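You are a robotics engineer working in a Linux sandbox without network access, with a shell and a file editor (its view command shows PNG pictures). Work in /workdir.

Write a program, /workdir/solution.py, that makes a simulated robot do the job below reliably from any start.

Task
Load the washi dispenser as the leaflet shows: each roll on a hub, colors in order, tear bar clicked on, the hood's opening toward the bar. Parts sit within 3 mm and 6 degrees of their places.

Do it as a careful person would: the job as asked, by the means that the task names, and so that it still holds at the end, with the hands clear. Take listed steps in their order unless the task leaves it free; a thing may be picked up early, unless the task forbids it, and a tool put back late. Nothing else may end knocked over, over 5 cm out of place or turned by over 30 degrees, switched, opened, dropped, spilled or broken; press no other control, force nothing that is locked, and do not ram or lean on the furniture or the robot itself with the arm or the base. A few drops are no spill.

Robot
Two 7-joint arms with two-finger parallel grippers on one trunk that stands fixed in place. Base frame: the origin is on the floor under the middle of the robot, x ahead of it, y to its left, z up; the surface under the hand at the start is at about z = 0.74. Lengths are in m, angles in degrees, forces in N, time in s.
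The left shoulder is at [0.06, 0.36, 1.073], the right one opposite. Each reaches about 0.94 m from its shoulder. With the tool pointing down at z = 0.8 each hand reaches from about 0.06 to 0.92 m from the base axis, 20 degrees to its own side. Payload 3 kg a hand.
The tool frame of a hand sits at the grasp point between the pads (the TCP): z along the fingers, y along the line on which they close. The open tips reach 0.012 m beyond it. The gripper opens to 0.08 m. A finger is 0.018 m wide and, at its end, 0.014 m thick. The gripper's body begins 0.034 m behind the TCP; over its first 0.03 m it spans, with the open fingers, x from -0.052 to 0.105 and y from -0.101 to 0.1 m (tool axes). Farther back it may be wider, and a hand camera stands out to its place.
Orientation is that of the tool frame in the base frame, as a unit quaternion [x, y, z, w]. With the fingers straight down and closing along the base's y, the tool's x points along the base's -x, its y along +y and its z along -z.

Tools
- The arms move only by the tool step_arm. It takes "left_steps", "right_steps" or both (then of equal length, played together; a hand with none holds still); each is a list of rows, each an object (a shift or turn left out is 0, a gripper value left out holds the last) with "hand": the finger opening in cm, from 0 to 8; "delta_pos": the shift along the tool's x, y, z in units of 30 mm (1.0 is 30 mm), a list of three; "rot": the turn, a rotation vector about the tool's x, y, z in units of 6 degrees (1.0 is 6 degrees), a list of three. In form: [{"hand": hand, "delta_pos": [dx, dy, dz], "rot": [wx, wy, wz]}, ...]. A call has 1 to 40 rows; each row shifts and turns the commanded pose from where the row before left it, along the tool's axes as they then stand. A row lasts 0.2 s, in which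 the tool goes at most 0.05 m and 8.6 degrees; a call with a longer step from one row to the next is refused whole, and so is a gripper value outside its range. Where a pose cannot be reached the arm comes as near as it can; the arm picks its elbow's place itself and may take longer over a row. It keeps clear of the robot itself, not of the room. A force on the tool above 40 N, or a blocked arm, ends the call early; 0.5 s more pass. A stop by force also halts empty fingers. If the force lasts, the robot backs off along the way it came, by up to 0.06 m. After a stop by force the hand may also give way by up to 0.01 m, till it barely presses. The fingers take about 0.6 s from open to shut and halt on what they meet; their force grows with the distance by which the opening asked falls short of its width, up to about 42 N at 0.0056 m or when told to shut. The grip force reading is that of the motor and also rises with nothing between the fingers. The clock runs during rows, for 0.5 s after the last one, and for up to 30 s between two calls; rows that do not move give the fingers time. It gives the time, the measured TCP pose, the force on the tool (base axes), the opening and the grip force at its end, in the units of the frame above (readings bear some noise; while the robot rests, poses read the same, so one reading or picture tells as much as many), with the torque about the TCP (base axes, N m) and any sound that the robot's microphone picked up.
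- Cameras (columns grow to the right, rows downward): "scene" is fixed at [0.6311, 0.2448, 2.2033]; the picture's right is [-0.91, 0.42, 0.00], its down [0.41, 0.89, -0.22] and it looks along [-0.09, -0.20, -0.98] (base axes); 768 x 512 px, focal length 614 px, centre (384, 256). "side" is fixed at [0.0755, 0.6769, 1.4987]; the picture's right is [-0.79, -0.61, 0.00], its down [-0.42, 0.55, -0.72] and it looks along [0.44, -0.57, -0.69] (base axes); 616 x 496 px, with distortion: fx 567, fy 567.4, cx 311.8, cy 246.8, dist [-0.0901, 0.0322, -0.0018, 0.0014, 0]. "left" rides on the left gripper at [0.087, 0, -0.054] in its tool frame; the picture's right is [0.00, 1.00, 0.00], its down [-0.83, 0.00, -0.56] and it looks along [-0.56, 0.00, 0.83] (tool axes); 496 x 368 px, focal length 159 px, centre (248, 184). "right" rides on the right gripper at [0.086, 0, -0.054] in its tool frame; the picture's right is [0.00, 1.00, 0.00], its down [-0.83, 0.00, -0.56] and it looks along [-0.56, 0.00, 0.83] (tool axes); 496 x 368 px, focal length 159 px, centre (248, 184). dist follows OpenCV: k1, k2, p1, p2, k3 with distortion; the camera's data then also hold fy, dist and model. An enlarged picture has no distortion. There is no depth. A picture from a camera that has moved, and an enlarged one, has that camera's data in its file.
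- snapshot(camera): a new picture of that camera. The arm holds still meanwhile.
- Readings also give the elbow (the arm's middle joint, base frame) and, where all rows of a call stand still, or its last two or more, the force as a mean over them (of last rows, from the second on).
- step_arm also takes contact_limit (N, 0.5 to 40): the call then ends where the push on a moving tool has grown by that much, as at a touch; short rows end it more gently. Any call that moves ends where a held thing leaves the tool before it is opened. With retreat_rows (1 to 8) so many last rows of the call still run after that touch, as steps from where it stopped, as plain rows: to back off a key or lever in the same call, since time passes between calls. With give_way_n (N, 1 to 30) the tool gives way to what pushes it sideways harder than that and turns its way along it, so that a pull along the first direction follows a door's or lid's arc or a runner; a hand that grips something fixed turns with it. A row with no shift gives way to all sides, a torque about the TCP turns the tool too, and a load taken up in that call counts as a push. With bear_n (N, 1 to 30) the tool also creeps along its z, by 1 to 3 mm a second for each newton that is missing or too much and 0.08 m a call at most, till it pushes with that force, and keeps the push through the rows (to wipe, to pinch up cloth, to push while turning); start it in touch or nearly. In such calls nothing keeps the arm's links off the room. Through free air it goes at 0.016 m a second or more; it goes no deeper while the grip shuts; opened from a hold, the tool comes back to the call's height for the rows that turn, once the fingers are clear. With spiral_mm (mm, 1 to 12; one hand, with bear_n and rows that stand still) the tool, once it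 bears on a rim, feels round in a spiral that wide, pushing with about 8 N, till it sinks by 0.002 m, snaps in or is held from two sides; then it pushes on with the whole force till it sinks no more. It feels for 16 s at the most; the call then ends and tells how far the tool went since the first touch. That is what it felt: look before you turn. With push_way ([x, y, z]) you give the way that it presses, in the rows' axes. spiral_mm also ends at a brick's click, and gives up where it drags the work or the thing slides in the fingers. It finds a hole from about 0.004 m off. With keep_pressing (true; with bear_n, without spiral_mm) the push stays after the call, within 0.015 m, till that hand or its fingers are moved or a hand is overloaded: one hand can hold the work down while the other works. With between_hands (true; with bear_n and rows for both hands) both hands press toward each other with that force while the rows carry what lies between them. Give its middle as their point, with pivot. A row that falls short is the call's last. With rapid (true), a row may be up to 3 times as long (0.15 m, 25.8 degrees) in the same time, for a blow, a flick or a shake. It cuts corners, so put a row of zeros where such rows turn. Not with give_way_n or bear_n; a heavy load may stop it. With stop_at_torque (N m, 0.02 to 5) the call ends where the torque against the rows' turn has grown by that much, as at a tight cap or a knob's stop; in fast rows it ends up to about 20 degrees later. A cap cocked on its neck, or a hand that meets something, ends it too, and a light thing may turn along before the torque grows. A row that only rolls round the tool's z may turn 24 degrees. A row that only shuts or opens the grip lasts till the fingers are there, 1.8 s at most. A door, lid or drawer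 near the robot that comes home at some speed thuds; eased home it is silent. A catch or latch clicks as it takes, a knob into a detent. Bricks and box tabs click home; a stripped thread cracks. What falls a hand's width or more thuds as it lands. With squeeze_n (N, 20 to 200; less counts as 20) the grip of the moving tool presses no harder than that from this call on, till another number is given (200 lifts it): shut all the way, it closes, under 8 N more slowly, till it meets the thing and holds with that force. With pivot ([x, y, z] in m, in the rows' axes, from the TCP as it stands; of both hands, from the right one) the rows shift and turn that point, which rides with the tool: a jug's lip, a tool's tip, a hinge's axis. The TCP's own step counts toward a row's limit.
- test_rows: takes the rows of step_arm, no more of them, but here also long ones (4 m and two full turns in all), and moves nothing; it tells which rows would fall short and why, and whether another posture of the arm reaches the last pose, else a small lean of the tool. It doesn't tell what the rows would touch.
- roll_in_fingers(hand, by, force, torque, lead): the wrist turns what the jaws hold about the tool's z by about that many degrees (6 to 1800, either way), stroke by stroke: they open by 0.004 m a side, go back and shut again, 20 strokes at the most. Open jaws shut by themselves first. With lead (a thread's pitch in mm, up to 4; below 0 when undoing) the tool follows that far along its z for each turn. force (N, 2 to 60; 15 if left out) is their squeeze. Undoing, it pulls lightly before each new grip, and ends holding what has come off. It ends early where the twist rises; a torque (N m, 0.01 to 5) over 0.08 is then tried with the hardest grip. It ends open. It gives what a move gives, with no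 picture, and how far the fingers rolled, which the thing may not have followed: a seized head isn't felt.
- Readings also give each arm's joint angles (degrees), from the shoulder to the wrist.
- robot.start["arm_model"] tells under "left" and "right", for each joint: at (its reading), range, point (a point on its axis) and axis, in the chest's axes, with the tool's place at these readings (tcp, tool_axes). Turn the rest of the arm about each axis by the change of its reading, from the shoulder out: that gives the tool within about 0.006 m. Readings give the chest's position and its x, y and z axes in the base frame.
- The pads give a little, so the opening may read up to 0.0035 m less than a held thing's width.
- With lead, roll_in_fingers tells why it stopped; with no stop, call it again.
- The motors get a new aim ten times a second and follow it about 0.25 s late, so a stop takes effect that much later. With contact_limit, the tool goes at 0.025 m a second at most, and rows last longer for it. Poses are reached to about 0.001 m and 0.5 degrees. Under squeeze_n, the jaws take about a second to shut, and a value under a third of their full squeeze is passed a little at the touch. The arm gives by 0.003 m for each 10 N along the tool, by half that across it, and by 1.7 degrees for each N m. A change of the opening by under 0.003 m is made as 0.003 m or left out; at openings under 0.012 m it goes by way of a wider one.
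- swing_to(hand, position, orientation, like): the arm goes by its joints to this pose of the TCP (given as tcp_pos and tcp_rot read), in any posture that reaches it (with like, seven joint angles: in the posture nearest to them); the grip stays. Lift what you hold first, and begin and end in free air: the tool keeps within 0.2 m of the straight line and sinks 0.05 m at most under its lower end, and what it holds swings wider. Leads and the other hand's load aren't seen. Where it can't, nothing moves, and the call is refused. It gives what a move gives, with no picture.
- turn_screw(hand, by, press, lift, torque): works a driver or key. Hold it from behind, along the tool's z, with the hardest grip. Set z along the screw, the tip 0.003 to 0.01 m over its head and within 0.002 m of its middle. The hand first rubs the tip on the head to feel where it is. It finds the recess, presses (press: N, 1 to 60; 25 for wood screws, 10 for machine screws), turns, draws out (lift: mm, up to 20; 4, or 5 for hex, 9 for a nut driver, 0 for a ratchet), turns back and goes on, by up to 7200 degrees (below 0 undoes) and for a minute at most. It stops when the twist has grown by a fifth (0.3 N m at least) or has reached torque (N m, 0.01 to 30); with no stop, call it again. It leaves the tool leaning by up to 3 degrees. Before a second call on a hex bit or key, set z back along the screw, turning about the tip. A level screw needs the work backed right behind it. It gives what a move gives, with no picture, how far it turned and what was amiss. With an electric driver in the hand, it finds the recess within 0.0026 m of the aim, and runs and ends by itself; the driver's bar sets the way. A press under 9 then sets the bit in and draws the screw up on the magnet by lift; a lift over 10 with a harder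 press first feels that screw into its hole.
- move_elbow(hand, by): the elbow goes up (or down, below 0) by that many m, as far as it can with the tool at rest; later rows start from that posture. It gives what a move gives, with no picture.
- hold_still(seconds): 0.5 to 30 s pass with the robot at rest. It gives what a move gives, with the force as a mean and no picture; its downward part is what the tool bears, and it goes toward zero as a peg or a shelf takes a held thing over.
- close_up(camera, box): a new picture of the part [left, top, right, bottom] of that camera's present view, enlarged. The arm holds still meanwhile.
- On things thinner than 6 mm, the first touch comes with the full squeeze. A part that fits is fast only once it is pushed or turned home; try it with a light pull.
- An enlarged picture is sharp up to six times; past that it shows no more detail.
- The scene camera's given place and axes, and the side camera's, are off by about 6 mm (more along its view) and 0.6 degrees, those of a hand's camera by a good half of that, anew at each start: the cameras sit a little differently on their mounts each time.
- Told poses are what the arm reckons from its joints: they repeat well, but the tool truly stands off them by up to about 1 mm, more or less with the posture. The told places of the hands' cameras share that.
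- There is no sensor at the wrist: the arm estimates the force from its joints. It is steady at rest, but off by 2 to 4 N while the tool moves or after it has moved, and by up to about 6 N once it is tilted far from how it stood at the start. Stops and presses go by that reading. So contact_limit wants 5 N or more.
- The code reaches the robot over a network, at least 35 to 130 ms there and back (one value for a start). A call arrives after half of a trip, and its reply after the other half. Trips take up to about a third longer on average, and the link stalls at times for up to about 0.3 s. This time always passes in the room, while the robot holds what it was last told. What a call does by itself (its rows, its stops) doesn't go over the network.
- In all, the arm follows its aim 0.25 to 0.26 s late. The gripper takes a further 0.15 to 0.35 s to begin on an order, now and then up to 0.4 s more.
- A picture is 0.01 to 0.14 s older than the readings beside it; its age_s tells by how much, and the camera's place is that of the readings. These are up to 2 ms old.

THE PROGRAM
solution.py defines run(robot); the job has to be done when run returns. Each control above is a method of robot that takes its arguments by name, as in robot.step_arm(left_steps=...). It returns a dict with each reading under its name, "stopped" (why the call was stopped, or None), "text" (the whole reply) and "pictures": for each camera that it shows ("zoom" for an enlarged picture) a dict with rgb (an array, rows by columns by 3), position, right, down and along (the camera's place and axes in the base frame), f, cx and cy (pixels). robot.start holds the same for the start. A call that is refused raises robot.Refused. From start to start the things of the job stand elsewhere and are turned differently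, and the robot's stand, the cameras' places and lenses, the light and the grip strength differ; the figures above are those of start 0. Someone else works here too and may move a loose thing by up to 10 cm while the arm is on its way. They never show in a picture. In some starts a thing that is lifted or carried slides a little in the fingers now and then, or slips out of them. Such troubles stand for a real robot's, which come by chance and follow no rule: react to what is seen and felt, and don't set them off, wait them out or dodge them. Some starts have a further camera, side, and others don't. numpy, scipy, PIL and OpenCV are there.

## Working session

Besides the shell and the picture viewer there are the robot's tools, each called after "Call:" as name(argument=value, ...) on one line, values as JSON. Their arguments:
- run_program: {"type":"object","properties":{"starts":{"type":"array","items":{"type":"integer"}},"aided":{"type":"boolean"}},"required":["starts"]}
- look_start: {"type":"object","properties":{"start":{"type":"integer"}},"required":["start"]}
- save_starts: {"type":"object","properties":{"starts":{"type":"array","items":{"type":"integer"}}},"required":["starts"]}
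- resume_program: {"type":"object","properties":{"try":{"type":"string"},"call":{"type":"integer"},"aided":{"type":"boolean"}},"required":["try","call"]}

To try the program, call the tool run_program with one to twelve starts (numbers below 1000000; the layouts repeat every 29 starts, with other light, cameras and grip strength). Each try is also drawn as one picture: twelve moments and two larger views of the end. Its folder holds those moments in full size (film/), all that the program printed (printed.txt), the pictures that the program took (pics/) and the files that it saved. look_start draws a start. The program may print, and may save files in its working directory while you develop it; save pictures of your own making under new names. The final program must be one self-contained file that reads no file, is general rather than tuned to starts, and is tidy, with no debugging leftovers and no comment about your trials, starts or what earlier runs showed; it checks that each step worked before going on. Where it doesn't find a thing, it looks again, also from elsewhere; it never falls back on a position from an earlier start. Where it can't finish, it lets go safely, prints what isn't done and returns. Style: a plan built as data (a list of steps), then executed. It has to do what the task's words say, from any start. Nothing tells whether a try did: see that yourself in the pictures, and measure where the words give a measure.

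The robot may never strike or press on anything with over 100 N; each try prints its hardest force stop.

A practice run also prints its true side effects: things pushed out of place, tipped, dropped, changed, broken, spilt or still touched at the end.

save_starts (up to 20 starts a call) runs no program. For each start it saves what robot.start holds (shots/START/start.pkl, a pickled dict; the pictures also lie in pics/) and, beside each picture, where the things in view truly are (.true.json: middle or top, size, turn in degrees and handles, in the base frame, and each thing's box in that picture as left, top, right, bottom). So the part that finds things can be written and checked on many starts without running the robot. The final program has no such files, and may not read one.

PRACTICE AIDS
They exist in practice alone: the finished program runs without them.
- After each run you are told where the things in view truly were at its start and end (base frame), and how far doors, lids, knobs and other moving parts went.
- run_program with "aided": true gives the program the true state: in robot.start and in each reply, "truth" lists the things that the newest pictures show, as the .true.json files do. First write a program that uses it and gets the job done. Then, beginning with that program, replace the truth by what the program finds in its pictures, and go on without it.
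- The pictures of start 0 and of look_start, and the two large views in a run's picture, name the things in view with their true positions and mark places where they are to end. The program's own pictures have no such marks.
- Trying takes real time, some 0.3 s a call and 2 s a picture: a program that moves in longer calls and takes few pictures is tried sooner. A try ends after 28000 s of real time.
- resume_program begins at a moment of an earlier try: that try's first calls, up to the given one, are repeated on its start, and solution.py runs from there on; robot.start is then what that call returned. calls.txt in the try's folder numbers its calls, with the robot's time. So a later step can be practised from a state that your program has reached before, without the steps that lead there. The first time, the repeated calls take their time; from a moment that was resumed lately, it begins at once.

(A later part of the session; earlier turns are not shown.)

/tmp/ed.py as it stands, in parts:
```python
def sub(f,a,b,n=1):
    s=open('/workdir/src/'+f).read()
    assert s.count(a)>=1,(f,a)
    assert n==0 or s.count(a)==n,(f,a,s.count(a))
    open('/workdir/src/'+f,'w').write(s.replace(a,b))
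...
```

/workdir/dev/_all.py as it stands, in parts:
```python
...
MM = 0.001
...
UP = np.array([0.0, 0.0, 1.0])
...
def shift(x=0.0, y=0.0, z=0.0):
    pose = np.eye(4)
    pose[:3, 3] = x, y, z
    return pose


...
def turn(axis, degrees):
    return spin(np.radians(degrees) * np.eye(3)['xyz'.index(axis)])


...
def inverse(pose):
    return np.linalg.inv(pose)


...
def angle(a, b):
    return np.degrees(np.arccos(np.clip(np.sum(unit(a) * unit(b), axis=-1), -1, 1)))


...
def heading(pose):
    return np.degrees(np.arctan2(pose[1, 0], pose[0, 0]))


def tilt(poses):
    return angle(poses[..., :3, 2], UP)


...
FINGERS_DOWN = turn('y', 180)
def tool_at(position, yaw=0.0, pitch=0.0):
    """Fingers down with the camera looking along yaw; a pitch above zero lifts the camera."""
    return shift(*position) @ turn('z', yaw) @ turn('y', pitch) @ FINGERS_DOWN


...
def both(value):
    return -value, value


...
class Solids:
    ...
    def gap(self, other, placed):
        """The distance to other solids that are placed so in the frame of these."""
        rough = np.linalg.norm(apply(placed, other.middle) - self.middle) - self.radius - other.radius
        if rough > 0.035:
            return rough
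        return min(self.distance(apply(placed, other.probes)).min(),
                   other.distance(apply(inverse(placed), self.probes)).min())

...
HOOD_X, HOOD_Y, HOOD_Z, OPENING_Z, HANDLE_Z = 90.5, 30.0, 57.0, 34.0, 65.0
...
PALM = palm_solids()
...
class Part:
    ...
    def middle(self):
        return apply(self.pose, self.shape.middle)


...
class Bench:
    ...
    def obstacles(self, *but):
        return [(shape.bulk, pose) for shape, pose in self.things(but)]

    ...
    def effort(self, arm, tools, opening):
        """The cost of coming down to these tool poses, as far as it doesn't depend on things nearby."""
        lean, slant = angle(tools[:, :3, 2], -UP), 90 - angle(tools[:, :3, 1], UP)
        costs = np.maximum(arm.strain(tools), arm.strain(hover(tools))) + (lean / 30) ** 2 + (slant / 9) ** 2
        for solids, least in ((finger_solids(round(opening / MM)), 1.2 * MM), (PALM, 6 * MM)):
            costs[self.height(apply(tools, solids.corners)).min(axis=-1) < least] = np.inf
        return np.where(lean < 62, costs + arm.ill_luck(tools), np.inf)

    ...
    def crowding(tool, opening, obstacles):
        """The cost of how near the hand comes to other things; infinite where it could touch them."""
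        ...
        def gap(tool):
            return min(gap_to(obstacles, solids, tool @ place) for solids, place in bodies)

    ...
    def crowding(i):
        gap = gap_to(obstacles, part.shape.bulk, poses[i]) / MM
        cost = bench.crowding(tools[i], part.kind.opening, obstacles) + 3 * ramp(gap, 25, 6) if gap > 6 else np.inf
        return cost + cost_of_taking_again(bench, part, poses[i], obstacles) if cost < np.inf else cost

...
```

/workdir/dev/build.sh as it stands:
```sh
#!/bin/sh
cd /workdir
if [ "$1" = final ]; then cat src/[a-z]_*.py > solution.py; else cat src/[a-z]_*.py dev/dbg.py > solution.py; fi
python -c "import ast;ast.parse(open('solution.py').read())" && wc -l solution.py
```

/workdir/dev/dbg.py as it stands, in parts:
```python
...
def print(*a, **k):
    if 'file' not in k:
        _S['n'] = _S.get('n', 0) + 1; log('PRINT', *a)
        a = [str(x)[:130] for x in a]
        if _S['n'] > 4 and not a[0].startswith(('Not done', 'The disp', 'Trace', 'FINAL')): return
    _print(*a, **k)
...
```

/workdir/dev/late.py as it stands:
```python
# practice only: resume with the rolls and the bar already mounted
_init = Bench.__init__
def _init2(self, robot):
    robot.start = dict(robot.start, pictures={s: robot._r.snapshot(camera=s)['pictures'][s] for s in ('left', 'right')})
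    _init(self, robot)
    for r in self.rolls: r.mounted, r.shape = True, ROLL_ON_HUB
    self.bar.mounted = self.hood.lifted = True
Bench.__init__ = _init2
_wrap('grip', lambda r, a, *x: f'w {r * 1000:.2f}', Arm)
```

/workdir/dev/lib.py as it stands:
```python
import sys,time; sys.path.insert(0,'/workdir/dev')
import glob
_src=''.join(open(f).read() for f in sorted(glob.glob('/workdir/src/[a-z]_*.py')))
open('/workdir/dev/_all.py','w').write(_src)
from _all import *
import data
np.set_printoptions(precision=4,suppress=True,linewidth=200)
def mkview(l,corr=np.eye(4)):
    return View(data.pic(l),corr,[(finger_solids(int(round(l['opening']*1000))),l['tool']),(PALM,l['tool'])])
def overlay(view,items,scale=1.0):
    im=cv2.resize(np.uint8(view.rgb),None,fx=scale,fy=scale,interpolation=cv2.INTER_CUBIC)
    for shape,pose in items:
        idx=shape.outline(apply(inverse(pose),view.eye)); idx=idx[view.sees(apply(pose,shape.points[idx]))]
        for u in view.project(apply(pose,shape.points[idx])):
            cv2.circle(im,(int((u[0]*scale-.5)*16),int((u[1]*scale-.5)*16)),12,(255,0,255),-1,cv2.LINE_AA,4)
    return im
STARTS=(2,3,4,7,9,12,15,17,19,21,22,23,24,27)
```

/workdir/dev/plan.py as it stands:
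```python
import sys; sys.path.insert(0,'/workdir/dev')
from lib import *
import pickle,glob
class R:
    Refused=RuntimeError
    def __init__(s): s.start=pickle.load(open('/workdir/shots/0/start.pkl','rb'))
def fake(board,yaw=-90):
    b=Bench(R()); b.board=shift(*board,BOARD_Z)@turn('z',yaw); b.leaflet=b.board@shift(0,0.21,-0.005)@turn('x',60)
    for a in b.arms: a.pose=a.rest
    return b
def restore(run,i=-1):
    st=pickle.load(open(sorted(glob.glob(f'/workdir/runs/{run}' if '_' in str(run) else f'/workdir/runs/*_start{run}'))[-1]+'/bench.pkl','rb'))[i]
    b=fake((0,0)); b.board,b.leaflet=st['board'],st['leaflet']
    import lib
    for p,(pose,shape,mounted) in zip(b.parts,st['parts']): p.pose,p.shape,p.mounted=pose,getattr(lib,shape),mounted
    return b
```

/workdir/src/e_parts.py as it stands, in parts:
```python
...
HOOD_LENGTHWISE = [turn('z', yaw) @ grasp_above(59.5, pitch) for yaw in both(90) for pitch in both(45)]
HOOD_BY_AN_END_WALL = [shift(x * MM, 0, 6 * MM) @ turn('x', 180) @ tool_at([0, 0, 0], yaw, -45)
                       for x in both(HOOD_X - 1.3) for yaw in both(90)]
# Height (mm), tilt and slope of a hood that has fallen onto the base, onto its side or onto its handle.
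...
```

```bash
cd /workdir; grep -v -E "unwind|test_rows|^        |travel" runs/036_start87/log.txt | cut -c1-200 | grep -E "examine|choose|measure|confirm|!" ; echo; grep -v -E "unwind|test_rows|^        |travel|withdraw|grip w|PRINT|> " runs/037_start93/log.txt | cut -c1-200 | sed -n 10,60p
```

```text
 1237 c121 v68    examine HOOD:0.47 hood HOOD (0.716,0.134,0.780) t138 y-71.1 err(-0.3,-0.3,-1.3) T138 Y108.0 (-0.16,-0.14,0.15,-0.00)
 1237 c121 v68    choose none
 1237 c121 v68     choose hood left cost 10.7 (0.707,0.223,0.807) yaw19 lean4
 1237 c121 v68     choose hood left cost 10.7 (0.707,0.223,0.807) yaw19 lean4
 1248 c124 v69     choose hood left cost 10.8 (0.707,0.224,0.808) yaw19 lean4
 1267 c136 v70      measure_load HOOD:0.70 w2.9 held(-4.3,-89.4,-3.9) ax(39,-0,42) hood HOOD (0.590,0.204,0.833) t92 y165.0 err(-0.2,-0.1,-0.5) T91 Y-15.0
 1282 c147 v73    examine HOOD:0.48 hood HOOD (0.589,0.204,0.778) t91 y164.9 err(-1.2,-0.6,-0.6) T90 Y-15.0 (-0.12,-0.58,0.54,0.54)
 1282 c147 v73    choose none
 1282 c147 v73     choose hood left cost 4.6 (0.599,0.241,0.783) yaw75 lean46
 1287 c150 v74     choose hood left cost 4.6 (0.599,0.241,0.782) yaw75 lean46
 1305 c160 v75      measure_load HOOD:0.27 w43.6 held(49.5,-0.0,56.5) ax(-41,-0,-40) hood HOOD (0.620,0.150,0.840) t0 y-59.4 err(-1.1,-0.9,-1.0) T1 Y121.0
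 1319 c171 v78    examine HOOD:0.45 hood HOOD (0.621,0.152,0.785) t0 y120.5 err(-0.6,-0.2,-0.4) T0 Y120.0 (0.55,0.01,-0.02,-0.10)
 1319 c171 v78    choose hood left cost 0.0 (0.621,0.152,0.820) yaw-59 lean0
 1323 c174 v79    choose hood left cost 0.0 (0.622,0.152,0.820) yaw-60 lean0
 1339 c189 v81    measure_load HOOD:0.50 w11.5 held(-0.8,0.0,71.4) ax(-1,0,-57) hood HOOD (0.506,0.008,0.877) t1 y152.8 err(-0.2,-0.1,-1.0) T0 Y152.0
 1342 c193 v82    measure_load HOOD:0.44 w11.5 held(-1.0,0.1,71.5) ax(-1,0,-57) hood HOOD (0.505,0.007,0.857) t0 y152.9 err(-0.3,0.2,-1.4) T1 Y152.0
 1360 c206 v84    confirm_mounted True BASE:0.19 HOOD:0.41 dispenser hood (0.2,-0.1,0.0) T0 dY0

  957 c86  v44   survey 
  974 c95  v46    examine HOOD:0.46 hood HOOD (0.762,0.107,0.778) t157 y69.2 err(-0.6,0.8,-0.2) T157 Y-111.0 (-0.01,-1.09,0.04,-0.10)
  974 c95  v46    choose none
  974 c95  v46     choose none
  974 c95  v46     choose none
  982 c98  v47       inspect HOOD:0.58 hood HOOD (0.762,0.105,0.774) t158 y69.7 err(-0.7,-0.9,-3.9) T157 Y-111.0
  987 c101 v47      feel short 0.6
  992 c104 v48       ! inspect the hood is not where it was HOOD:0.16
  992 c104 v48      ! drag_clear the hood is not where it was HOOD:0.16
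  992 c104 v48     ! ferry the hood is not where it was HOOD:0.16
  992 c104 v48    ! put_hood_on the hood is not where it was HOOD:0.16
 1001 c115 v53   survey 
 1019 c123 v55    examine HOOD:0.40 hood HOOD (0.762,0.105,0.776) t158 y70.9 err(-0.7,-2.1,-0.7) T157 Y-110.0 (-0.01,-0.50,0.02,-0.02)
 1019 c123 v55    choose none
 1019 c123 v55     choose none
 1019 c123 v55     choose none
 1023 c126 v56       inspect HOOD:0.51 hood HOOD (0.763,0.108,0.778) t157 y70.5 err(-0.3,0.6,0.5) T157 Y-110.0
 1028 c130 v56      feel short 0.8
 1033 c133 v57      inspect HOOD:0.19 hood HOOD (0.717,0.133,0.767) t161 y71.2 err(-49.0,25.3,-9.7) T157 Y-109.0
 1042 c139 v59     ! examine the hood is not where it was HOOD:0.15
 1042 c139 v59    ! put_hood_on the hood is not where it was HOOD:0.15
 1107 c190 v100  survey 
 1126 c198 v102   examine HOOD:0.44 hood HOOD (0.766,0.108,0.778) t156 y71.5 err(-0.5,-0.1,0.6) T157 Y-109.0 (-0.20,-1.29,-0.00,0.07)
 1126 c198 v102   choose none
 1126 c198 v102    choose none
 1126 c198 v102    choose none
 1130 c201 v103      inspect HOOD:0.52 hood HOOD (0.765,0.108,0.778) t155 y71.7 err(-0.5,0.3,0.6) T157 Y-109.0
 1135 c205 v103     feel short 0.3
 1140 c208 v104     inspect HOOD:0.26 hood HOOD (0.725,0.131,0.763) t154 y71.2 err(-43.3,22.3,-14.2) T156 Y-107.0
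 1149 c214 v106    ! examine the hood is not where it was HOOD:0.18
 1149 c214 v106   ! put_hood_on the hood is not where it was HOOD:0.18
 1161 c231 v117  survey 
 1190 c239 v119   examine HOOD:0.43 hood HOOD (0.768,0.109,0.777) t155 y72.8 err(0.1,0.3,0.3) T156 Y-107.0 (-0.21,-1.27,0.00,0.05)
 1190 c239 v119   choose none
 1190 c239 v119    choose none
 1190 c239 v119    choose none
 1194 c242 v120      inspect HOOD:0.57 hood HOOD (0.768,0.109,0.777) t156 y72.9 err(0.2,0.4,0.0) T156 Y-107.0
 1198 c245 v120     feel short 0.5
 1203 c248 v121     inspect HOOD:0.24 hood HOOD (0.733,0.143,0.770) t155 y72.9 err(-37.1,33.1,-6.5) T156 Y-107.0
 1212 c254 v123    ! examine the hood is not where it was HOOD:0.18
 1212 c254 v123   ! put_hood_on the hood is not where it was HOOD:0.18
 1220 c263 v128  survey 
 1238 c271 v130   examine HOOD:0.47 hood HOOD (0.769,0.110,0.777) t155 y73.3 err(-0.7,0.1,0.0) T156 Y-107.0 (-0.20,-1.27,0.00,0.09)
 1238 c271 v130   choose none
 1238 c271 v130    choose none
 1238 c271 v130    choose none
 1242 c274 v131      inspect HOOD:0.55 hood HOOD (0.769,0.110,0.777) t156 y73.5 err(-0.8,0.3,-0.2) T156 Y-107.0
 1247 c278 v131     feel short 1.0
 1252 c281 v132     inspect HOOD:0.25 hood HOOD (0.733,0.142,0.770) t154 y72.5 err(-37.3,31.7,-6.9) T156 Y-107.0
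 1260 c287 v134    ! examine the hood is not where it was HOOD:0.18
 1260 c287 v134   ! put_hood_on the hood is not where it was HOOD:0.18
```

```bash
cd /workdir; cat > /tmp/t.py <<'E'
import sys,time; sys.path.insert(0,'/workdir/dev')
from plan import *
def tool(p): return f"{np.round(p[:3,3],3)} yaw{heading(p@FINGERS_DOWN):.0f} lean{angle(p[:3,2],-UP):.0f}"
b=restore('037_start93',0); h=b.hood; print(h.middle(),tilt(h.pose), b.leaflet[:3,3], b.board[:3,3])
for x in both(HOOD_X-1.3):
  for yaw in both(90):
    for pitch in (-45,-30,-15,0,15,30,45):
        g=shift(x*MM,0,6*MM)@turn('x',180)@tool_at([0,0,0],yaw,pitch); t=h.pose@g
        if angle(t[:3,2],-UP)>62: continue
        print(round(x),yaw,pitch,tool(t),[round(float(b.effort(a,t[None],0.056)[0]),1) for a in b.arms],round(b.crowding(t,0.056,b.obstacles(h)),1),[round(PALM.gap(s,inverse(t)@p)*1000) for s,p in b.obstacles(h)][:3])
E
python /tmp/t.py
```

```text
[0.7624 0.1068 0.7778] 157.35138498898166 [ 0.8033 -0.1221  0.7486] [ 0.582  -0.0141  0.749 ]
-89 -90 -30 [0.721 0.029 0.812] yaw-16 lean52 [inf, inf] inf [62, 92, -17]
-89 -90 -15 [0.721 0.029 0.812] yaw-18 lean38 [inf, 2.3] inf [70, 73, -6]
-89 -90 0 [0.721 0.029 0.812] yaw-19 lean23 [2.7, 0.8] 3.0 [77, 63, 17]
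-89 -90 15 [0.721 0.029 0.812] yaw-20 lean8 [0.3, 0.4] 0.0 [83, 56, 38]
-89 -90 30 [0.721 0.029 0.812] yaw-21 lean9 [0.4, 3.2] 0.0 [87, 53, 56]
-89 -90 45 [0.721 0.029 0.812] yaw-22 lean23 [inf, inf] 0.0 [90, 49, 58]
-89 90 -45 [0.721 0.029 0.812] yaw158 lean23 [inf, inf] inf [89, 1, 58]
-89 90 -30 [0.721 0.029 0.812] yaw159 lean9 [0.6, 3.2] 0.0 [90, 24, 56]
-89 90 -15 [0.721 0.029 0.812] yaw160 lean8 [0.4, 0.4] 0.0 [89, 49, 44]
-89 90 0 [0.721 0.029 0.812] yaw161 lean23 [2.9, 0.8] 0.0 [85, 63, 30]
-89 90 15 [0.721 0.029 0.812] yaw162 lean38 [inf, 1.8] 0.6 [80, 73, 22]
-89 90 30 [0.721 0.029 0.812] yaw164 lean52 [inf, 3.2] 3.6 [74, 83, 12]
89 -90 -30 [0.784 0.196 0.8  ] yaw-16 lean52 [inf, inf] 0.0 [226, 40, 56]
89 -90 -15 [0.784 0.196 0.8  ] yaw-18 lean38 [4.8, inf] 0.0 [231, 73, 65]
89 -90 0 [0.784 0.196 0.8  ] yaw-19 lean23 [2.1, inf] 0.0 [236, 63, 66]
89 -90 15 [0.784 0.196 0.8  ] yaw-20 lean8 [0.3, inf] 0.0 [241, 56, 72]
89 -90 30 [0.784 0.196 0.8  ] yaw-21 lean9 [0.8, inf] 0.0 [244, 52, 74]
89 -90 45 [0.784 0.196 0.8  ] yaw-22 lean23 [inf, inf] 0.0 [245, 45, 45]
89 90 -45 [0.784 0.196 0.8  ] yaw158 lean23 [inf, inf] 0.0 [245, 45, 57]
89 90 -30 [0.784 0.196 0.8  ] yaw159 lean9 [1.7, inf] 0.0 [245, 51, 50]
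89 90 -15 [0.784 0.196 0.8  ] yaw160 lean8 [1.5, inf] 0.0 [245, 51, 39]
89 90 0 [0.784 0.196 0.8  ] yaw161 lean23 [inf, inf] 0.0 [242, 54, 66]
89 90 15 [0.784 0.196 0.8  ] yaw162 lean38 [inf, inf] 0.0 [239, 61, 65]
89 90 30 [0.784 0.196 0.8  ] yaw164 lean52 [5.5, inf] 0.0 [234, 83, 56]
```

```bash
cd /workdir; cat > /tmp/e.py <<'E'
import sys; sys.path.insert(0,'/workdir/dev')
from ed import *
sub('e_parts.py','''tool_at([0, 0, 0], yaw, -45)
                       for x in both(HOOD_X - 1.3) for yaw in both(90)]''','''tool_at([0, 0, 0], yaw, pitch)
                       for x in both(HOOD_X - 1.3) for yaw in both(90) for pitch in (-45, -30)]''')
E
python /tmp/e.py; dev/build.sh; cat dev/late.py >> solution.py
```

```text
2145 solution.py
```

Call:
resume_program(try="029_start93", call=628, aided=true)

```text
start 93: the program ran to its end; ended at 1095 s after 167 calls; force stops 0; side effects: none; picture: runs/038_start93/film.png
truly, at the start (base frame, m): dispenser base middle [0.615, 0.025, 0.773], turned -79.0 degrees; tape hub middle [0.674, -0.193, 0.763], turned -172.0 degrees; wide washi roll middle [0.456, -0.11, 0.757], turned 20.0 degrees; tape hub middle [0.52, -0.393, 0.763], turned 13.0 degrees; wide washi roll middle [0.456, 0.196, 0.757], turned -46.0 degrees; tape hub middle [0.482, -0.291, 0.763], turned -29.0 degrees; wide washi roll middle [0.465, 0.014, 0.757], turned -51.0 degrees; tape hub middle [0.598, -0.183, 0.763], turned -27.0 degrees; wide washi roll middle [0.579, 0.349, 0.757], turned -24.0 degrees; tape hub middle [0.462, -0.238, 0.763], turned 165.0 degrees; wide washi roll middle [0.499, 0.332, 0.757], turned -131.0 degrees; dispenser hood middle [0.668, 0.232, 0.785], turned -89.0 degrees; tear bar middle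 [0.643, -0.322, 0.762], turned -122.0 degrees; dispenser board middle [0.581, -0.014, 0.749], turned -89.0 degrees; dispenser leaflet middle [0.899, -0.121, 0.873], turned -91.0 degrees; burnisher middle [0.485, -0.69, 0.752], turned -86.0 degrees
truly, at the end (base frame, m): dispenser base middle [0.615, 0.025, 0.773], turned -79.0 degrees; tape hub middle [0.617, 0.058, 0.789], turned 11.0 degrees; wide washi roll middle [0.611, 0.089, 0.788], turned 11.0 degrees; tape hub middle [0.622, 0.026, 0.789], turned 11.0 degrees; wide washi roll middle [0.617, 0.058, 0.788], turned 11.0 degrees; tape hub middle [0.63, -0.006, 0.789], turned 11.0 degrees; wide washi roll middle [0.623, 0.025, 0.788], turned -169.0 degrees; tape hub middle [0.611, 0.09, 0.789], turned -169.0 degrees; wide washi roll middle [0.63, -0.006, 0.788], turned 11.0 degrees; tape hub middle [0.635, -0.038, 0.789], turned -169.0 degrees; wide washi roll middle [0.635, -0.039, 0.788], turned 11.0 degrees; dispenser hood middle [0.623, 0.026, 0.797], turned -79.0 degrees; tear bar middle [0.579, 0.018, 0.781], turned -79.0 degrees; burnisher middle [0.485, -0.69, 0.752], turned -86.0 degrees; caddy middle [0.635, -0.73, 0.757], turned -90.0 degrees
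The dispenser is loaded.
```

```bash
cd /workdir; cat dev/drop.py; cp -r src dev/src_038; dev/build.sh; (echo "DROP=['hood','hood']; SALT=2; SPAN=(0.2,1.0)"; cat dev/drop.py) >> solution.py
```

```text
# practice only: let go of a part while it is carried toward the base
_seed = None
_PENDING = {}
_vant = vantage
def vantage(bench, arm, fixture, seat, height):
    global _seed
    r = _vant(bench, arm, fixture, seat, height)
    if _seed is None:
        _seed = np.random.default_rng(int(abs(bench.base.pose[0, 3] * 1e3)) + int(abs(bench.base.pose[1, 3] * 1e3)) // 20 + SALT)
        for k in DROP: _PENDING.setdefault(k, []).append(_seed.uniform(*SPAN))
    key = arm.load.name
    if _PENDING.get(key) and fixture is bench.base: _S['drop'] = _PENDING[key].pop()
    return r
_move = Arm.move
def _move2(self, *path, opening=None):
    if self.load and _S.get('drop') is not None:
        if _S['drop'] > 1: _S['drop'] = (_S['drop'] - 1) * 2
        else:
            rows = self.rows(path, 0.03, 8.0); k = max(int(len(rows) * _S.pop('drop')), 1)
            w = self.width
            rows[max(k - 3, 0)]['hand'] = 100 * (w + 0.012)
            self.send(rows[:k + 3]); self.grip(0)
            log('DROPPED', self.load.name, _f(self.load.middle(), 3))
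            raise Trouble('practice drop')
    return _move(self, *path, opening=opening)
Arm.move = _move2
2145 solution.py
```

Call:
run_program(starts=[86,88,90,92,94,96,98,100], aided=true)

```text
start 86: the program ran to its end; ended at 1109 s after 827 calls; force stops 0; side effects: none; picture: runs/039_start86/film.png
truly, at the start (base frame, m): dispenser base middle [0.652, -0.073, 0.773], turned -89.0 degrees; tape hub middle [0.739, 0.026, 0.763], turned 104.0 degrees; wide washi roll middle [0.778, -0.073, 0.757], turned -22.0 degrees; tape hub middle [0.539, -0.421, 0.763], turned 90.0 degrees; wide washi roll middle [0.484, -0.091, 0.755], turned 12.0 degrees; tape hub middle [0.669, -0.404, 0.763], turned 87.0 degrees; wide washi roll middle [0.57, 0.169, 0.757], turned 58.0 degrees; tape hub middle [0.632, -0.243, 0.763], turned 96.0 degrees; wide washi roll middle [0.522, 0.269, 0.757], turned -57.0 degrees; tape hub middle [0.507, -0.36, 0.763], turned 48.0 degrees; wide washi roll middle [0.569, -0.144, 0.757], turned -173.0 degrees; dispenser hood middle [0.78, 0.287, 0.781], turned 138.0 degrees; tear bar middle [0.757, -0.373, 0.755], turned -78.0 degrees; dispenser board middle [0.64, -0.073, 0.749], turned -89.0 degrees
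truly, at the end (base frame, m): dispenser base middle [0.652, -0.073, 0.773], turned -89.0 degrees; tape hub middle [0.659, -0.04, 0.789], turned -179.0 degrees; wide washi roll middle [0.658, -0.009, 0.788], turned 1.0 degrees; tape hub middle [0.661, -0.106, 0.789], turned 1.0 degrees; wide washi roll middle [0.659, -0.04, 0.788], turned 1.0 degrees; tape hub middle [0.658, -0.009, 0.789], turned 1.0 degrees; wide washi roll middle [0.66, -0.073, 0.788], turned 1.0 degrees; tape hub middle [0.662, -0.138, 0.789], turned 1.0 degrees; wide washi roll middle [0.661, -0.106, 0.788], turned -179.0 degrees; tape hub middle [0.66, -0.073, 0.789], turned 1.0 degrees; wide washi roll middle [0.661, -0.138, 0.788], turned -179.0 degrees; dispenser hood middle [0.818, 0.002, 0.776], turned -114.0 degrees; tear bar middle [0.615, -0.074, 0.781], turned -89.0 degrees; burnisher middle [0.535, -0.79, 0.752], turned -86.0 degrees; caddy middle [0.685, -0.83, 0.757], turned -90.0 degrees
put the hood on: practice drop
put the hood on: no hand can get at the hood
put the hood on: no hand can get at the hood
put the hood on: no hand can get at the hood
Not done: put the hood on

start 88: the program ran to its end; ended at 1348 s after 964 calls; force stops 0; side effects: none; picture: runs/039_start88/film.png
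truly, at the start (base frame, m): dispenser base middle [0.484, 0.036, 0.773], turned 175.0 degrees; tape hub middle [0.634, 0.075, 0.763], turned -39.0 degrees; wide washi roll middle [0.507, 0.232, 0.757], turned -70.0 degrees; tape hub middle [0.533, -0.265, 0.763], turned -103.0 degrees; wide washi roll middle [0.372, 0.358, 0.757], turned -94.0 degrees; tape hub middle [0.37, -0.345, 0.754], turned -54.0 degrees; wide washi roll middle [0.667, 0.178, 0.753], turned 81.0 degrees; tape hub middle [0.633, -0.005, 0.763], turned 53.0 degrees; wide washi roll middle [0.488, 0.408, 0.757], turned -68.0 degrees; tape hub middle [0.399, -0.295, 0.763], turned 79.0 degrees; wide washi roll middle [0.342, 0.217, 0.755], turned -48.0 degrees; dispenser hood middle [0.59, 0.295, 0.785], turned -90.0 degrees; tear bar middle [0.605, -0.218, 0.76], turned -85.0 degrees; dispenser leaflet middle [0.809, 0.037, 0.873], turned -88.0 degrees; dispenser board middle [0.5, 0.05, 0.749], turned -90.0 degrees
truly, at the end (base frame, m): dispenser base middle [0.484, 0.038, 0.773], turned 175.0 degrees; tape hub middle [0.548, 0.025, 0.789], turned 85.0 degrees; wide washi roll middle [0.548, 0.026, 0.788], turned 85.0 degrees; tape hub middle [0.483, 0.03, 0.789], turned -95.0 degrees; wide washi roll middle [0.515, 0.028, 0.788], turned -94.0 degrees; tape hub middle [0.45, 0.033, 0.789], turned 85.0 degrees; wide washi roll middle [0.482, 0.03, 0.788], turned -94.0 degrees; tape hub middle [0.516, 0.028, 0.789], turned 86.0 degrees; wide washi roll middle [0.45, 0.033, 0.788], turned 86.0 degrees; tape hub middle [0.419, 0.036, 0.789], turned -95.0 degrees; wide washi roll middle [0.421, 0.036, 0.788], turned -95.0 degrees; dispenser hood middle [0.484, 0.03, 0.797], turned 175.0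 degrees; tear bar middle [0.487, 0.075, 0.781], turned -5.0 degrees; caddy middle [0.535, -0.68, 0.757], turned -90.0 degrees; burnisher middle [0.385, -0.64, 0.752], turned -86.0 degrees
put the hood on: practice drop
put the hood on: the fingers met something on the way to the hood
put the hood on: the hood is not where it was
put the hood on: the fingers met something on the way to the hood
The dispenser is loaded.

start 90: the program ran to its end; ended at 1028 s after 824 calls; force stops 0; side effects: none; picture: runs/039_start90/film.png
truly, at the start (base frame, m): dispenser base middle [0.475, -0.162, 0.773], turned -174.0 degrees; tape hub middle [0.617, -0.258, 0.763], turned -174.0 degrees; wide washi roll middle [0.54, 0.112, 0.757], turned -133.0 degrees; tape hub middle [0.533, -0.449, 0.763], turned -141.0 degrees; wide washi roll middle [0.345, 0.082, 0.756], turned -37.0 degrees; tape hub middle [0.439, -0.507, 0.755], turned -131.0 degrees; wide washi roll middle [0.367, -0.027, 0.757], turned -176.0 degrees; tape hub middle [0.317, -0.306, 0.754], turned -88.0 degrees; wide washi roll middle [0.385, 0.232, 0.757], turned 89.0 degrees; tape hub middle [0.442, -0.372, 0.763], turned -151.0 degrees; wide washi roll middle [0.655, 0.104, 0.756], turned -48.0 degrees; dispenser hood middle [0.522, 0.267, 0.785], turned 163.0 degrees; tear bar middle [0.381, -0.492, 0.756], turned -100.0 degrees; dispenser board middle [0.5, -0.1, 0.749], turned -90.0 degrees; dispenser leaflet middle [0.812, -0.114, 0.873], turned -92.0 degrees; burnisher middle [0.385, -0.79, 0.752], turned -86.0 degrees
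truly, at the end (base frame, m): dispenser base middle [0.475, -0.16, 0.773], turned -175.0 degrees; tape hub middle [0.54, -0.163, 0.789], turned -85.0 degrees; wide washi roll middle [0.54, -0.163, 0.788], turned 95.0 degrees; tape hub middle [0.476, -0.169, 0.789], turned 95.0 degrees; wide washi roll middle [0.507, -0.165, 0.788], turned -85.0 degrees; tape hub middle [0.443, -0.172, 0.789], turned -85.0 degrees; wide washi roll middle [0.476, -0.169, 0.788], turned 95.0 degrees; tape hub middle [0.411, -0.174, 0.789], turned 95.0 degrees; wide washi roll middle [0.443, -0.171, 0.788], turned -85.0 degrees; tape hub middle [0.508, -0.165, 0.789], turned 95.0 degrees; wide washi roll middle [0.41, -0.175, 0.788], turned 95.0 degrees; dispenser hood middle [0.477, -0.167, 0.797], turned -175.0 degrees; tear bar middle [0.472, -0.123, 0.781], turned -175.0 degrees; caddy middle [0.535, -0.83, 0.757], turned -90.0 degrees; burnisher middle [0.385, -0.79, 0.752], turned -86.0 degrees
put a hub into roll 2: the right arm did not get where it was sent (stopped in row 5 (right hand): the held thing left the tool; t
put a hub into roll 3: the hub is not where it was
put a hub into roll 5: the hub met something on its way down
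put the hood on: practice drop
The dispenser is loaded.

start 92: the program ran to its end; ended at 997 s after 769 calls; force stops 0; side effects: none; picture: runs/039_start92/film.png
truly, at the start (base frame, m): dispenser base middle [0.606, 0.162, 0.773], turned 103.0 degrees; tape hub middle [0.478, 0.105, 0.763], turned -46.0 degrees; wide washi roll middle [0.441, 0.348, 0.755], turned 10.0 degrees; tape hub middle [0.731, -0.127, 0.763], turned 95.0 degrees; wide washi roll middle [0.763, 0.2, 0.754], turned 2.0 degrees; tape hub middle [0.481, -0.296, 0.754], turned 103.0 degrees; wide washi roll middle [0.484, 0.18, 0.757], turned -18.0 degrees; tape hub middle [0.487, -0.113, 0.763], turned -12.0 degrees; wide washi roll middle [0.562, 0.354, 0.757], turned -171.0 degrees; tape hub middle [0.581, -0.257, 0.763], turned -132.0 degrees; wide washi roll middle [0.571, 0.443, 0.757], turned 104.0 degrees; dispenser hood middle [0.716, 0.386, 0.785], turned 59.0 degrees; tear bar middle [0.68, -0.145, 0.763], turned -90.0 degrees; dispenser board middle [0.6, 0.1, 0.749], turned -90.0 degrees; dispenser leaflet middle [0.916, 0.115, 0.873], turned -89.0 degrees
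truly, at the end (base frame, m): dispenser base middle [0.605, 0.162, 0.773], turned 103.0 degrees; tape hub middle [0.611, 0.097, 0.789], turned 13.0 degrees; wide washi roll middle [0.611, 0.098, 0.788], turned 13.0 degrees; tape hub middle [0.604, 0.129, 0.789], turned 13.0 degrees; wide washi roll middle [0.604, 0.13, 0.788], turned 13.0 degrees; tape hub middle [0.59, 0.193, 0.789], turned -168.0 degrees; wide washi roll middle [0.596, 0.16, 0.788], turned -167.0 degrees; tape hub middle [0.583, 0.224, 0.789], turned 12.0 degrees; wide washi roll middle [0.59, 0.193, 0.788], turned -168.0 degrees; tape hub middle [0.596, 0.159, 0.789], turned -167.0 degrees; wide washi roll middle [0.582, 0.224, 0.788], turned -167.0 degrees; dispenser hood middle [0.597, 0.16, 0.797], turned 102.0 degrees; tear bar middle [0.641, 0.17, 0.781], turned -77.0 degrees; burnisher middle [0.485, -0.59, 0.752], turned -86.0 degrees; caddy middle [0.635, -0.63, 0.757], turned -90.0 degrees
put the hood on: practice drop
put the hood on: practice drop
The dispenser is loaded.

start 94: the program ran to its end; ended at 846 s after 637 calls; force stops 0; side effects: none; picture: runs/039_start94/film.png
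truly, at the start (base frame, m): dispenser base middle [0.56, 0.027, 0.773], turned 130.0 degrees; tape hub middle [0.491, -0.197, 0.763], turned -157.0 degrees; wide washi roll middle [0.705, 0.011, 0.757], turned 25.0 degrees; tape hub middle [0.504, -0.395, 0.755], turned 6.0 degrees; wide washi roll middle [0.517, 0.246, 0.757], turned 11.0 degrees; tape hub middle [0.647, -0.307, 0.763], turned 126.0 degrees; wide washi roll middle [0.548, 0.388, 0.757], turned 97.0 degrees; tape hub middle [0.598, -0.125, 0.763], turned 26.0 degrees; wide washi roll middle [0.604, 0.203, 0.757], turned 161.0 degrees; tape hub middle [0.53, -0.272, 0.763], turned -63.0 degrees; wide washi roll middle [0.458, 0.351, 0.754], turned 116.0 degrees; dispenser hood middle [0.736, 0.335, 0.784], turned -21.0 degrees; tear bar middle [0.698, -0.235, 0.763], turned -90.0 degrees; dispenser board middle [0.62, 0.011, 0.749], turned -90.0 degrees
truly, at the end (base frame, m): dispenser base middle [0.56, 0.027, 0.773], turned 130.0 degrees; tape hub middle [0.596, -0.027, 0.789], turned -140.0 degrees; wide washi roll middle [0.595, -0.027, 0.788], turned 40.0 degrees; tape hub middle [0.511, 0.072, 0.789], turned -140.0 degrees; wide washi roll middle [0.576, -0.005, 0.788], turned -140.0 degrees; tape hub middle [0.575, -0.004, 0.789], turned -140.0 degrees; wide washi roll middle [0.553, 0.023, 0.788], turned -140.0 degrees; tape hub middle [0.553, 0.022, 0.789], turned 40.0 degrees; wide washi roll middle [0.535, 0.045, 0.788], turned -141.0 degrees; tape hub middle [0.534, 0.047, 0.789], turned -140.0 degrees; wide washi roll middle [0.511, 0.072, 0.788], turned -140.0 degrees; dispenser hood middle [0.553, 0.023, 0.797], turned 130.0 degrees; tear bar middle [0.588, 0.051, 0.781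], turned -50.0 degrees; burnisher middle [0.485, -0.69, 0.752], turned -86.0 degrees; caddy middle [0.635, -0.73, 0.757], turned -90.0 degrees
put the hood on: practice drop
put the hood on: practice drop
The dispenser is loaded.

start 96: the program ran to its end; ended at 982 s after 754 calls; force stops 0; side effects: none; picture: runs/039_start96/film.png
truly, at the start (base frame, m): dispenser base middle [0.399, 0.013, 0.773], turned -90.0 degrees; tape hub middle [0.243, -0.273, 0.763], turned -115.0 degrees; wide washi roll middle [0.544, 0.039, 0.755], turned -84.0 degrees; tape hub middle [0.356, -0.32, 0.763], turned 157.0 degrees; wide washi roll middle [0.515, -0.082, 0.757], turned -142.0 degrees; tape hub middle [0.527, -0.27, 0.763], turned -156.0 degrees; wide washi roll middle [0.4, 0.306, 0.757], turned -52.0 degrees; tape hub middle [0.251, 0.004, 0.763], turned 80.0 degrees; wide washi roll middle [0.281, 0.086, 0.757], turned -138.0 degrees; tape hub middle [0.312, -0.257, 0.763], turned 146.0 degrees; wide washi roll middle [0.253, 0.346, 0.757], turned 75.0 degrees; dispenser hood middle [0.437, 0.188, 0.785], turned -7.0 degrees; tear bar middle [0.468, -0.232, 0.763], turned -90.0 degrees; dispenser leaflet middle [0.698, 0.019, 0.873], turned -91.0 degrees; dispenser board middle [0.387, 0.013, 0.749], turned -90.0 degrees
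truly, at the end (base frame, m): dispenser base middle [0.4, 0.013, 0.773], turned -90.0 degrees; tape hub middle [0.408, -0.052, 0.789], turned 0.0 degrees; wide washi roll middle [0.407, 0.077, 0.788], turned 0.0 degrees; tape hub middle [0.408, 0.045, 0.789], turned 0.0 degrees; wide washi roll middle [0.408, 0.044, 0.788], turned -180.0 degrees; tape hub middle [0.407, 0.077, 0.789], turned -180.0 degrees; wide washi roll middle [0.408, 0.013, 0.788], turned -180.0 degrees; tape hub middle [0.408, 0.013, 0.789], turned -180.0 degrees; wide washi roll middle [0.408, -0.02, 0.788], turned 180.0 degrees; tape hub middle [0.408, -0.02, 0.789], turned 0.0 degrees; wide washi roll middle [0.408, -0.052, 0.788], turned 0.0 degrees; dispenser hood middle [0.407, 0.013, 0.797], turned -90.0 degrees; tear bar middle [0.363, 0.013, 0.781], turned -90.0 degrees; caddy middle [0.435, -0.73, 0.757], turned -90.0 degrees
put a hub into roll 2: the hub is not where it was
put the hood on: practice drop
put the hood on: practice drop
The dispenser is loaded.

start 98: the program ran to its end; ended at 1012 s after 751 calls; force stops 0; side effects: none; picture: runs/039_start98/film.png
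truly, at the start (base frame, m): dispenser base middle [0.572, 0.011, 0.773], turned -89.0 degrees; tape hub middle [0.429, -0.159, 0.763], turned -109.0 degrees; wide washi roll middle [0.704, -0.01, 0.757], turned 2.0 degrees; tape hub middle [0.428, -0.37, 0.763], turned -54.0 degrees; wide washi roll middle [0.491, 0.365, 0.757], turned -169.0 degrees; tape hub middle [0.694, -0.289, 0.763], turned -27.0 degrees; wide washi roll middle [0.537, 0.249, 0.757], turned 23.0 degrees; tape hub middle [0.434, -0.015, 0.763], turned -176.0 degrees; wide washi roll middle [0.446, 0.057, 0.757], turned 39.0 degrees; tape hub middle [0.6, -0.252, 0.763], turned 38.0 degrees; wide washi roll middle [0.675, 0.103, 0.757], turned 35.0 degrees; dispenser hood middle [0.707, 0.354, 0.783], turned 153.0 degrees; tear bar middle [0.645, -0.233, 0.763], turned -89.0 degrees; dispenser board middle [0.56, 0.01, 0.749], turned -89.0 degrees; burnisher middle [0.435, -0.69, 0.752], turned -86.0 degrees
truly, at the end (base frame, m): dispenser base middle [0.572, 0.011, 0.773], turned -89.0 degrees; tape hub middle [0.581, -0.055, 0.789], turned -179.0 degrees; wide washi roll middle [0.578, 0.075, 0.788], turned 1.0 degrees; tape hub middle [0.581, -0.021, 0.789], turned 1.0 degrees; wide washi roll middle [0.58, 0.043, 0.788], turned 1.0 degrees; tape hub middle [0.578, 0.075, 0.789], turned 1.0 degrees; wide washi roll middle [0.58, 0.011, 0.788], turned 1.0 degrees; tape hub middle [0.581, 0.011, 0.789], turned 1.0 degrees; wide washi roll middle [0.581, -0.022, 0.788], turned 2.0 degrees; tape hub middle [0.58, 0.043, 0.789], turned -179.0 degrees; wide washi roll middle [0.581, -0.055, 0.788], turned 1.0 degrees; dispenser hood middle [0.58, 0.011, 0.797], turned -89.0 degrees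; tear bar middle [0.535, 0.01, 0.781], turned -89.0 degrees; caddy middle [0.585, -0.73, 0.757], turned -90.0 degrees; burnisher middle [0.435, -0.69, 0.752], turned -86.0 degrees
put the hood on: practice drop
put the hood on: practice drop
The dispenser is loaded.

start 100: the program ran to its end; ended at 996 s after 767 calls; force stops 0; side effects: none; picture: runs/039_start100/film.png
truly, at the start (base frame, m): dispenser base middle [0.56, 0.038, 0.773], turned -76.0 degrees; tape hub middle [0.765, -0.208, 0.754], turned 14.0 degrees; wide washi roll middle [0.442, 0.208, 0.755], turned 57.0 degrees; tape hub middle [0.457, -0.301, 0.763], turned 26.0 degrees; wide washi roll middle [0.742, 0.161, 0.757], turned -92.0 degrees; tape hub middle [0.633, -0.208, 0.763], turned 49.0 degrees; wide washi roll middle [0.607, 0.263, 0.757], turned 114.0 degrees; tape hub middle [0.728, -0.029, 0.763], turned -120.0 degrees; wide washi roll middle [0.442, 0.339, 0.755], turned 112.0 degrees; tape hub middle [0.513, -0.222, 0.763], turned -117.0 degrees; wide washi roll middle [0.588, 0.426, 0.757], turned -167.0 degrees; dispenser hood middle [0.708, 0.323, 0.785], turned -77.0 degrees; tear bar middle [0.636, -0.281, 0.755], turned -170.0 degrees; dispenser board middle [0.6, 0.05, 0.749], turned -90.0 degrees; dispenser leaflet middle [0.907, 0.115, 0.873], turned -97.0 degrees
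truly, at the end (base frame, m): dispenser base middle [0.559, 0.038, 0.773], turned -76.0 degrees; tape hub middle [0.582, -0.024, 0.789], turned 14.0 degrees; wide washi roll middle [0.551, 0.102, 0.788], turned -166.0 degrees; tape hub middle [0.575, 0.008, 0.789], turned 14.0 degrees; wide washi roll middle [0.559, 0.071, 0.788], turned -166.0 degrees; tape hub middle [0.567, 0.039, 0.789], turned 14.0 degrees; wide washi roll middle [0.567, 0.039, 0.788], turned -166.0 degrees; tape hub middle [0.559, 0.071, 0.789], turned -166.0 degrees; wide washi roll middle [0.575, 0.008, 0.788], turned 14.0 degrees; tape hub middle [0.55, 0.102, 0.789], turned -166.0 degrees; wide washi roll middle [0.582, -0.024, 0.788], turned 14.0 degrees; dispenser hood middle [0.567, 0.041, 0.797], turned -76.0 degrees; tear bar middle [0.523, 0.029, 0.781], turned -76.0 degrees; burnisher middle [0.485, -0.64, 0.752], turned -86.0 degrees; caddy middle [0.635, -0.68, 0.757], turned -90.0 degrees
put the hood on: practice drop
put the hood on: practice drop
The dispenser is loaded.
```

```bash
cd /workdir; cat dev/sum.py | head -30; grep -h "confirm_mounted" runs/039_start94/log.txt | cut -c1-170; for s in 86 88; do echo == $s; grep -v -E "unwind|test_rows|^        |travel|withdraw|grip w|PRINT|> |  ! " runs/039_start$s/log.txt | cut -c1-190 | sed -n '/DROPPED/,$p' | head -48; done
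```

```text
import sys,re,glob
for f in sorted(glob.glob(f'/workdir/runs/{sys.argv[1]}*/log.txt')):
    L=open(f).read().split('\n'); name=f.split('/')[-2]
    print(name, [l.split()[0]+'s '+l.split()[-1] for l in L if 'END cpu' in l], 'ferry',sum('> ferry' in l for l in L),'unwind',sum('unwind' in l for l in L),'stops',sum('STOP' in l for l in L))
    n=0
    for i,l in enumerate(L):
        if ('PRINT' in l and 'is loaded' not in l) or 'Traceback' in l or 'confirm_mounted False' in l or 'other arm' in l:
            n+=1
            if n<=int(sys.argv[2]) if len(sys.argv)>2 else n<=5 or 'Not done' in l or 'loaded' in l: print('   ',i+1,re.sub(r'\s+',' ',l)[:170])
    E=[re.search(r'(\(.*?\))',l).group(1) for l in L if 'confirm_mounted True' in l and '(' in l]
    if E and max(abs(float(x)) for e in E for x in e[1:-1].split(','))>2: print('    seats',*E)
    T='\n'.join(L); h=re.findall(r'printed_hues (\S+)',T); print('    hues',*h,re.findall(r'roll \d .* h(-?\d+)',T)[:5],'hood',*re.findall(r'examine .*hood HOOD.* Y\S+ (\(\S+\))',T)[-1:],*re.findall(r'confirm_mounted True .*hood.* (dY\S+)',T))
  192 c149 v50    confirm_mounted True BASE:0.47 ROLL_ON_HUB:0.59 wide washi roll (1.2,-0.3,-0.5) T90
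  273 c218 v62    confirm_mounted True BASE:0.56 ROLL_ON_HUB:0.54 wide washi roll (-0.1,-0.4,-0.5) T90
  383 c308 v77    confirm_mounted True BASE:0.53 ROLL_ON_HUB:0.54 wide washi roll (0.7,0.4,-0.5) T90
  477 c383 v89    confirm_mounted True BASE:0.61 ROLL_ON_HUB:0.50 wide washi roll (0.9,-1.0,-0.5) T90
  613 c484 v104   confirm_mounted True BASE:0.59 ROLL_ON_HUB:0.57 wide washi roll (1.0,-1.0,-0.5) T90
  836 c634 v138   confirm_mounted True BASE:0.31 HOOD:0.44 dispenser hood (1.4,-0.3,0.0) T0 dY0
== 86
  753 c606 v118    DROPPED hood (0.738,-0.032,0.878)
  765 c620 v125  survey 
  786 c628 v127   examine HOOD:0.37 hood HOOD (0.818,0.002,0.776) t94 y66.1 err(0.4,-0.1,0.4) T96 Y-114.0 (-0.80,-1.28,0.05,0.04)
  786 c628 v127   choose none
  786 c628 v127    choose hood left cost 18.6 (0.827,0.096,0.775) yaw160 lean56
  786 c628 v127    choose hood left cost 18.3 (0.824,0.097,0.777) yaw160 lean56
  802 c632 v128    inspect HOOD:0.42 hood HOOD (0.818,0.002,0.776) t95 y65.9 err(0.3,-0.0,0.1) T96 Y-114.0
  802 c632 v128    choose none
  814 c643 v133  survey 
  832 c651 v135   examine HOOD:0.40 hood HOOD (0.818,0.002,0.776) t95 y65.9 err(-0.0,0.2,0.2) T96 Y-114.0 (-0.77,-1.13,0.06,0.08)
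  832 c651 v135   choose none
  832 c651 v135    choose none
  832 c651 v135    choose none
  845 c662 v140  survey 
  862 c670 v142   examine HOOD:0.41 hood HOOD (0.818,0.002,0.776) t96 y66.0 err(0.5,-0.1,-0.1) T96 Y-114.0 (-0.86,-0.71,0.05,-0.60)
  862 c670 v142   choose none
  862 c670 v142    choose none
  862 c670 v142    choose none
  872 c681 v149  survey 
  891 c689 v151   examine HOOD:0.41 hood HOOD (0.818,0.002,0.776) t95 y66.0 err(0.2,0.3,0.2) T96 Y-114.0 (-0.88,-1.55,0.04,0.13)
  891 c689 v151   choose none
  891 c689 v151    choose none
  891 c689 v151    choose none
  903 c702 v158  survey 
  923 c710 v160   examine HOOD:0.43 hood HOOD (0.819,0.002,0.776) t96 y65.9 err(0.9,-0.0,0.0) T96 Y-114.0 (-0.85,-1.15,0.06,0.23)
  923 c710 v160   choose none
  923 c710 v160    choose none
  923 c710 v160    choose none
  933 c719 v165  survey 
  949 c727 v167   examine HOOD:0.44 hood HOOD (0.818,0.002,0.776) t96 y66.2 err(0.4,-0.2,-0.1) T96 Y-114.0 (-0.88,-0.76,0.05,-0.55)
  949 c727 v167   choose none
  949 c727 v167    choose none
  949 c727 v167    choose none
  960 c736 v172  survey 
  976 c744 v174   examine HOOD:0.38 hood HOOD (0.819,0.002,0.776) t96 y66.2 err(0.6,-0.1,-0.2) T96 Y-114.0 (-0.68,-0.78,0.03,-0.58)
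  976 c744 v174   choose none
  976 c744 v174    choose none
  976 c744 v174    choose none
  986 c755 v181  survey 
 1006 c763 v183   examine HOOD:0.43 hood HOOD (0.819,0.002,0.776) t96 y66.0 err(0.8,-0.1,-0.1) T96 Y-114.0 (-0.90,-1.22,0.07,0.22)
 1006 c763 v183   choose none
 1006 c763 v183    choose none
 1006 c763 v183    choose none
 1016 c772 v188  survey 
 1034 c780 v190   examine HOOD:0.48 hood HOOD (0.819,0.002,0.776) t96 y65.9 err(0.5,-0.3,-0.0) T96 Y-114.0 (-0.84,-1.22,0.05,0.10)
 1034 c780 v190   choose none
 1034 c780 v190    choose none
 1034 c780 v190    choose none
== 88
  804 c620 v144    DROPPED hood (0.441,-0.050,0.875)
  819 c634 v151  survey 
  838 c642 v153   examine HOOD:0.26 hood HOOD (0.433,-0.090,0.770) t178 y165.7 err(-5.1,-26.2,-8.6) T90 Y166.0 (-0.01,-0.02,-0.00,-0.51)
  838 c642 v153   choose none
  838 c642 v153    choose hood right cost 13.8 (0.347,-0.069,0.802) yaw75 lean46
  838 c642 v153    choose hood right cost 13.7 (0.346,-0.071,0.805) yaw75 lean46 [3s]
  848 c645 v154    inspect HOOD:0.23 hood HOOD (0.432,-0.090,0.771) t179 y165.7 err(-5.9,-26.0,-8.2) T90 Y166.0
  848 c645 v154    choose hood right cost 13.7 (0.345,-0.071,0.803) yaw76 lean46
  857 c649 v154    feel short 26.7
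  868 c661 v159  survey 
  894 c680 v166  survey 
  909 c688 v168   examine HOOD:0.35 hood HOOD (0.433,-0.090,0.770) t179 y165.6 err(-5.2,-26.3,-8.9) T90 Y166.0 (-0.01,-0.00,0.00,-0.35)
  909 c688 v168   choose none
  909 c688 v168    choose hood right cost 14.3 (0.519,-0.113,0.800) yaw76 lean31
  909 c688 v168    choose hood right cost 14.1 (0.519,-0.115,0.802) yaw75 lean46 [3s]
  920 c691 v169    inspect HOOD:0.24 hood HOOD (0.431,-0.090,0.772) t179 y165.7 err(-6.6,-26.1,-7.1) T90 Y166.0
  920 c691 v169    choose hood right cost 13.8 (0.517,-0.115,0.805) yaw76 lean46
  927 c694 v169     STOP stopped in row 8 (right hand): the force on the tool changed by as much as was asked; the commanded pose now lies on the row's line, as far along as t
  927 c694 v169    feel short 8.4
  938 c705 v174  survey 
  953 c713 v176   examine HOOD:0.37 hood HOOD (0.434,-0.089,0.770) t179 y166.5 err(-5.4,-26.5,-8.8) T90 Y166.0 (0.00,0.00,-0.00,-0.36)
  953 c713 v176   choose none
  953 c713 v176    choose hood right cost 16.5 (0.520,-0.110,0.800) yaw76 lean31
  953 c713 v176    choose hood right cost 16.5 (0.520,-0.110,0.800) yaw76 lean31 [3s]
  962 c716 v177    inspect HOOD:0.25 hood HOOD (0.432,-0.088,0.766) t179 y166.5 err(-7.3,-26.0,-12.8) T90 Y166.0
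  962 c716 v177    choose hood right cost 16.5 (0.519,-0.109,0.796) yaw76 lean31
  970 c720 v177    feel short 0.3
  982 c732 v182  survey 
 1007 c746 v186   examine  hood HOOD (0.434,-0.072,0.789) t11 y173.8 err(-6.0,-16.0,9.7) T90 Y169.0 (0.00,0.00,0.01,-0.00)
 1007 c746 v186   choose hood left cost 1.2 (0.430,-0.077,0.823) yaw-6 lean11
 1040 c765 v192  survey 
 1056 c773 v194   examine HOOD:0.55 hood HOOD (0.441,-0.057,0.776) t91 y-10.3 err(0.7,-0.9,-2.8) T90 Y169.0 (-0.94,-0.79,-0.42,0.41)
 1056 c773 v194   choose none
 1056 c773 v194    choose hood left cost 5.2 (0.434,-0.094,0.780) yaw-98 lean46
 1070 c779 v195    inspect HOOD:0.41 hood HOOD (0.440,-0.056,0.779) t90 y-10.6 err(-0.2,-0.3,-0.1) T90 Y169.0
 1070 c779 v195    choose hood left cost 5.1 (0.433,-0.094,0.783) yaw-100 lean45
 1075 c783 v195    feel short 1.0
 1084 c789 v196     measure_load HOOD:0.37 w43.6 held(49.3,-0.0,56.6) ax(-41,0,-41) hood HOOD (0.550,0.209,0.841) t0 y-45.5 err(-0.4,-0.2,-0.3) T0 Y134.0
 1087 c791 v196     feel short 0.4
 1090 c794 v197     inspect HOOD:0.41 hood HOOD (0.550,0.210,0.786) t0 y-45.2 err(0.0,0.1,1.1) T0 Y135.0
 1099 c800 v199   examine HOOD:0.36 hood HOOD (0.550,0.210,0.785) t1 y134.7 err(-0.1,-0.4,-0.1) T0 Y135.0 (0.59,0.05,-0.01,-0.10)
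 1099 c800 v199   choose hood right cost 0.0 (0.550,0.209,0.820) yaw135 lean1
 1108 c805 v200   inspect HOOD:0.37 hood HOOD (0.550,0.210,0.785) t1 y134.7 err(0.1,-0.4,0.0) T0 Y135.0
 1108 c805 v200   choose hood right cost 0.0 (0.550,0.209,0.820) yaw135 lean1
 1114 c809 v200   feel short 0.8
 1119 c814 v200   vantage (-40,-80,0)
 1124 c817 v200    DROPPED hood (0.443,-0.048,0.876)
 1177 c863 v235  survey 
```

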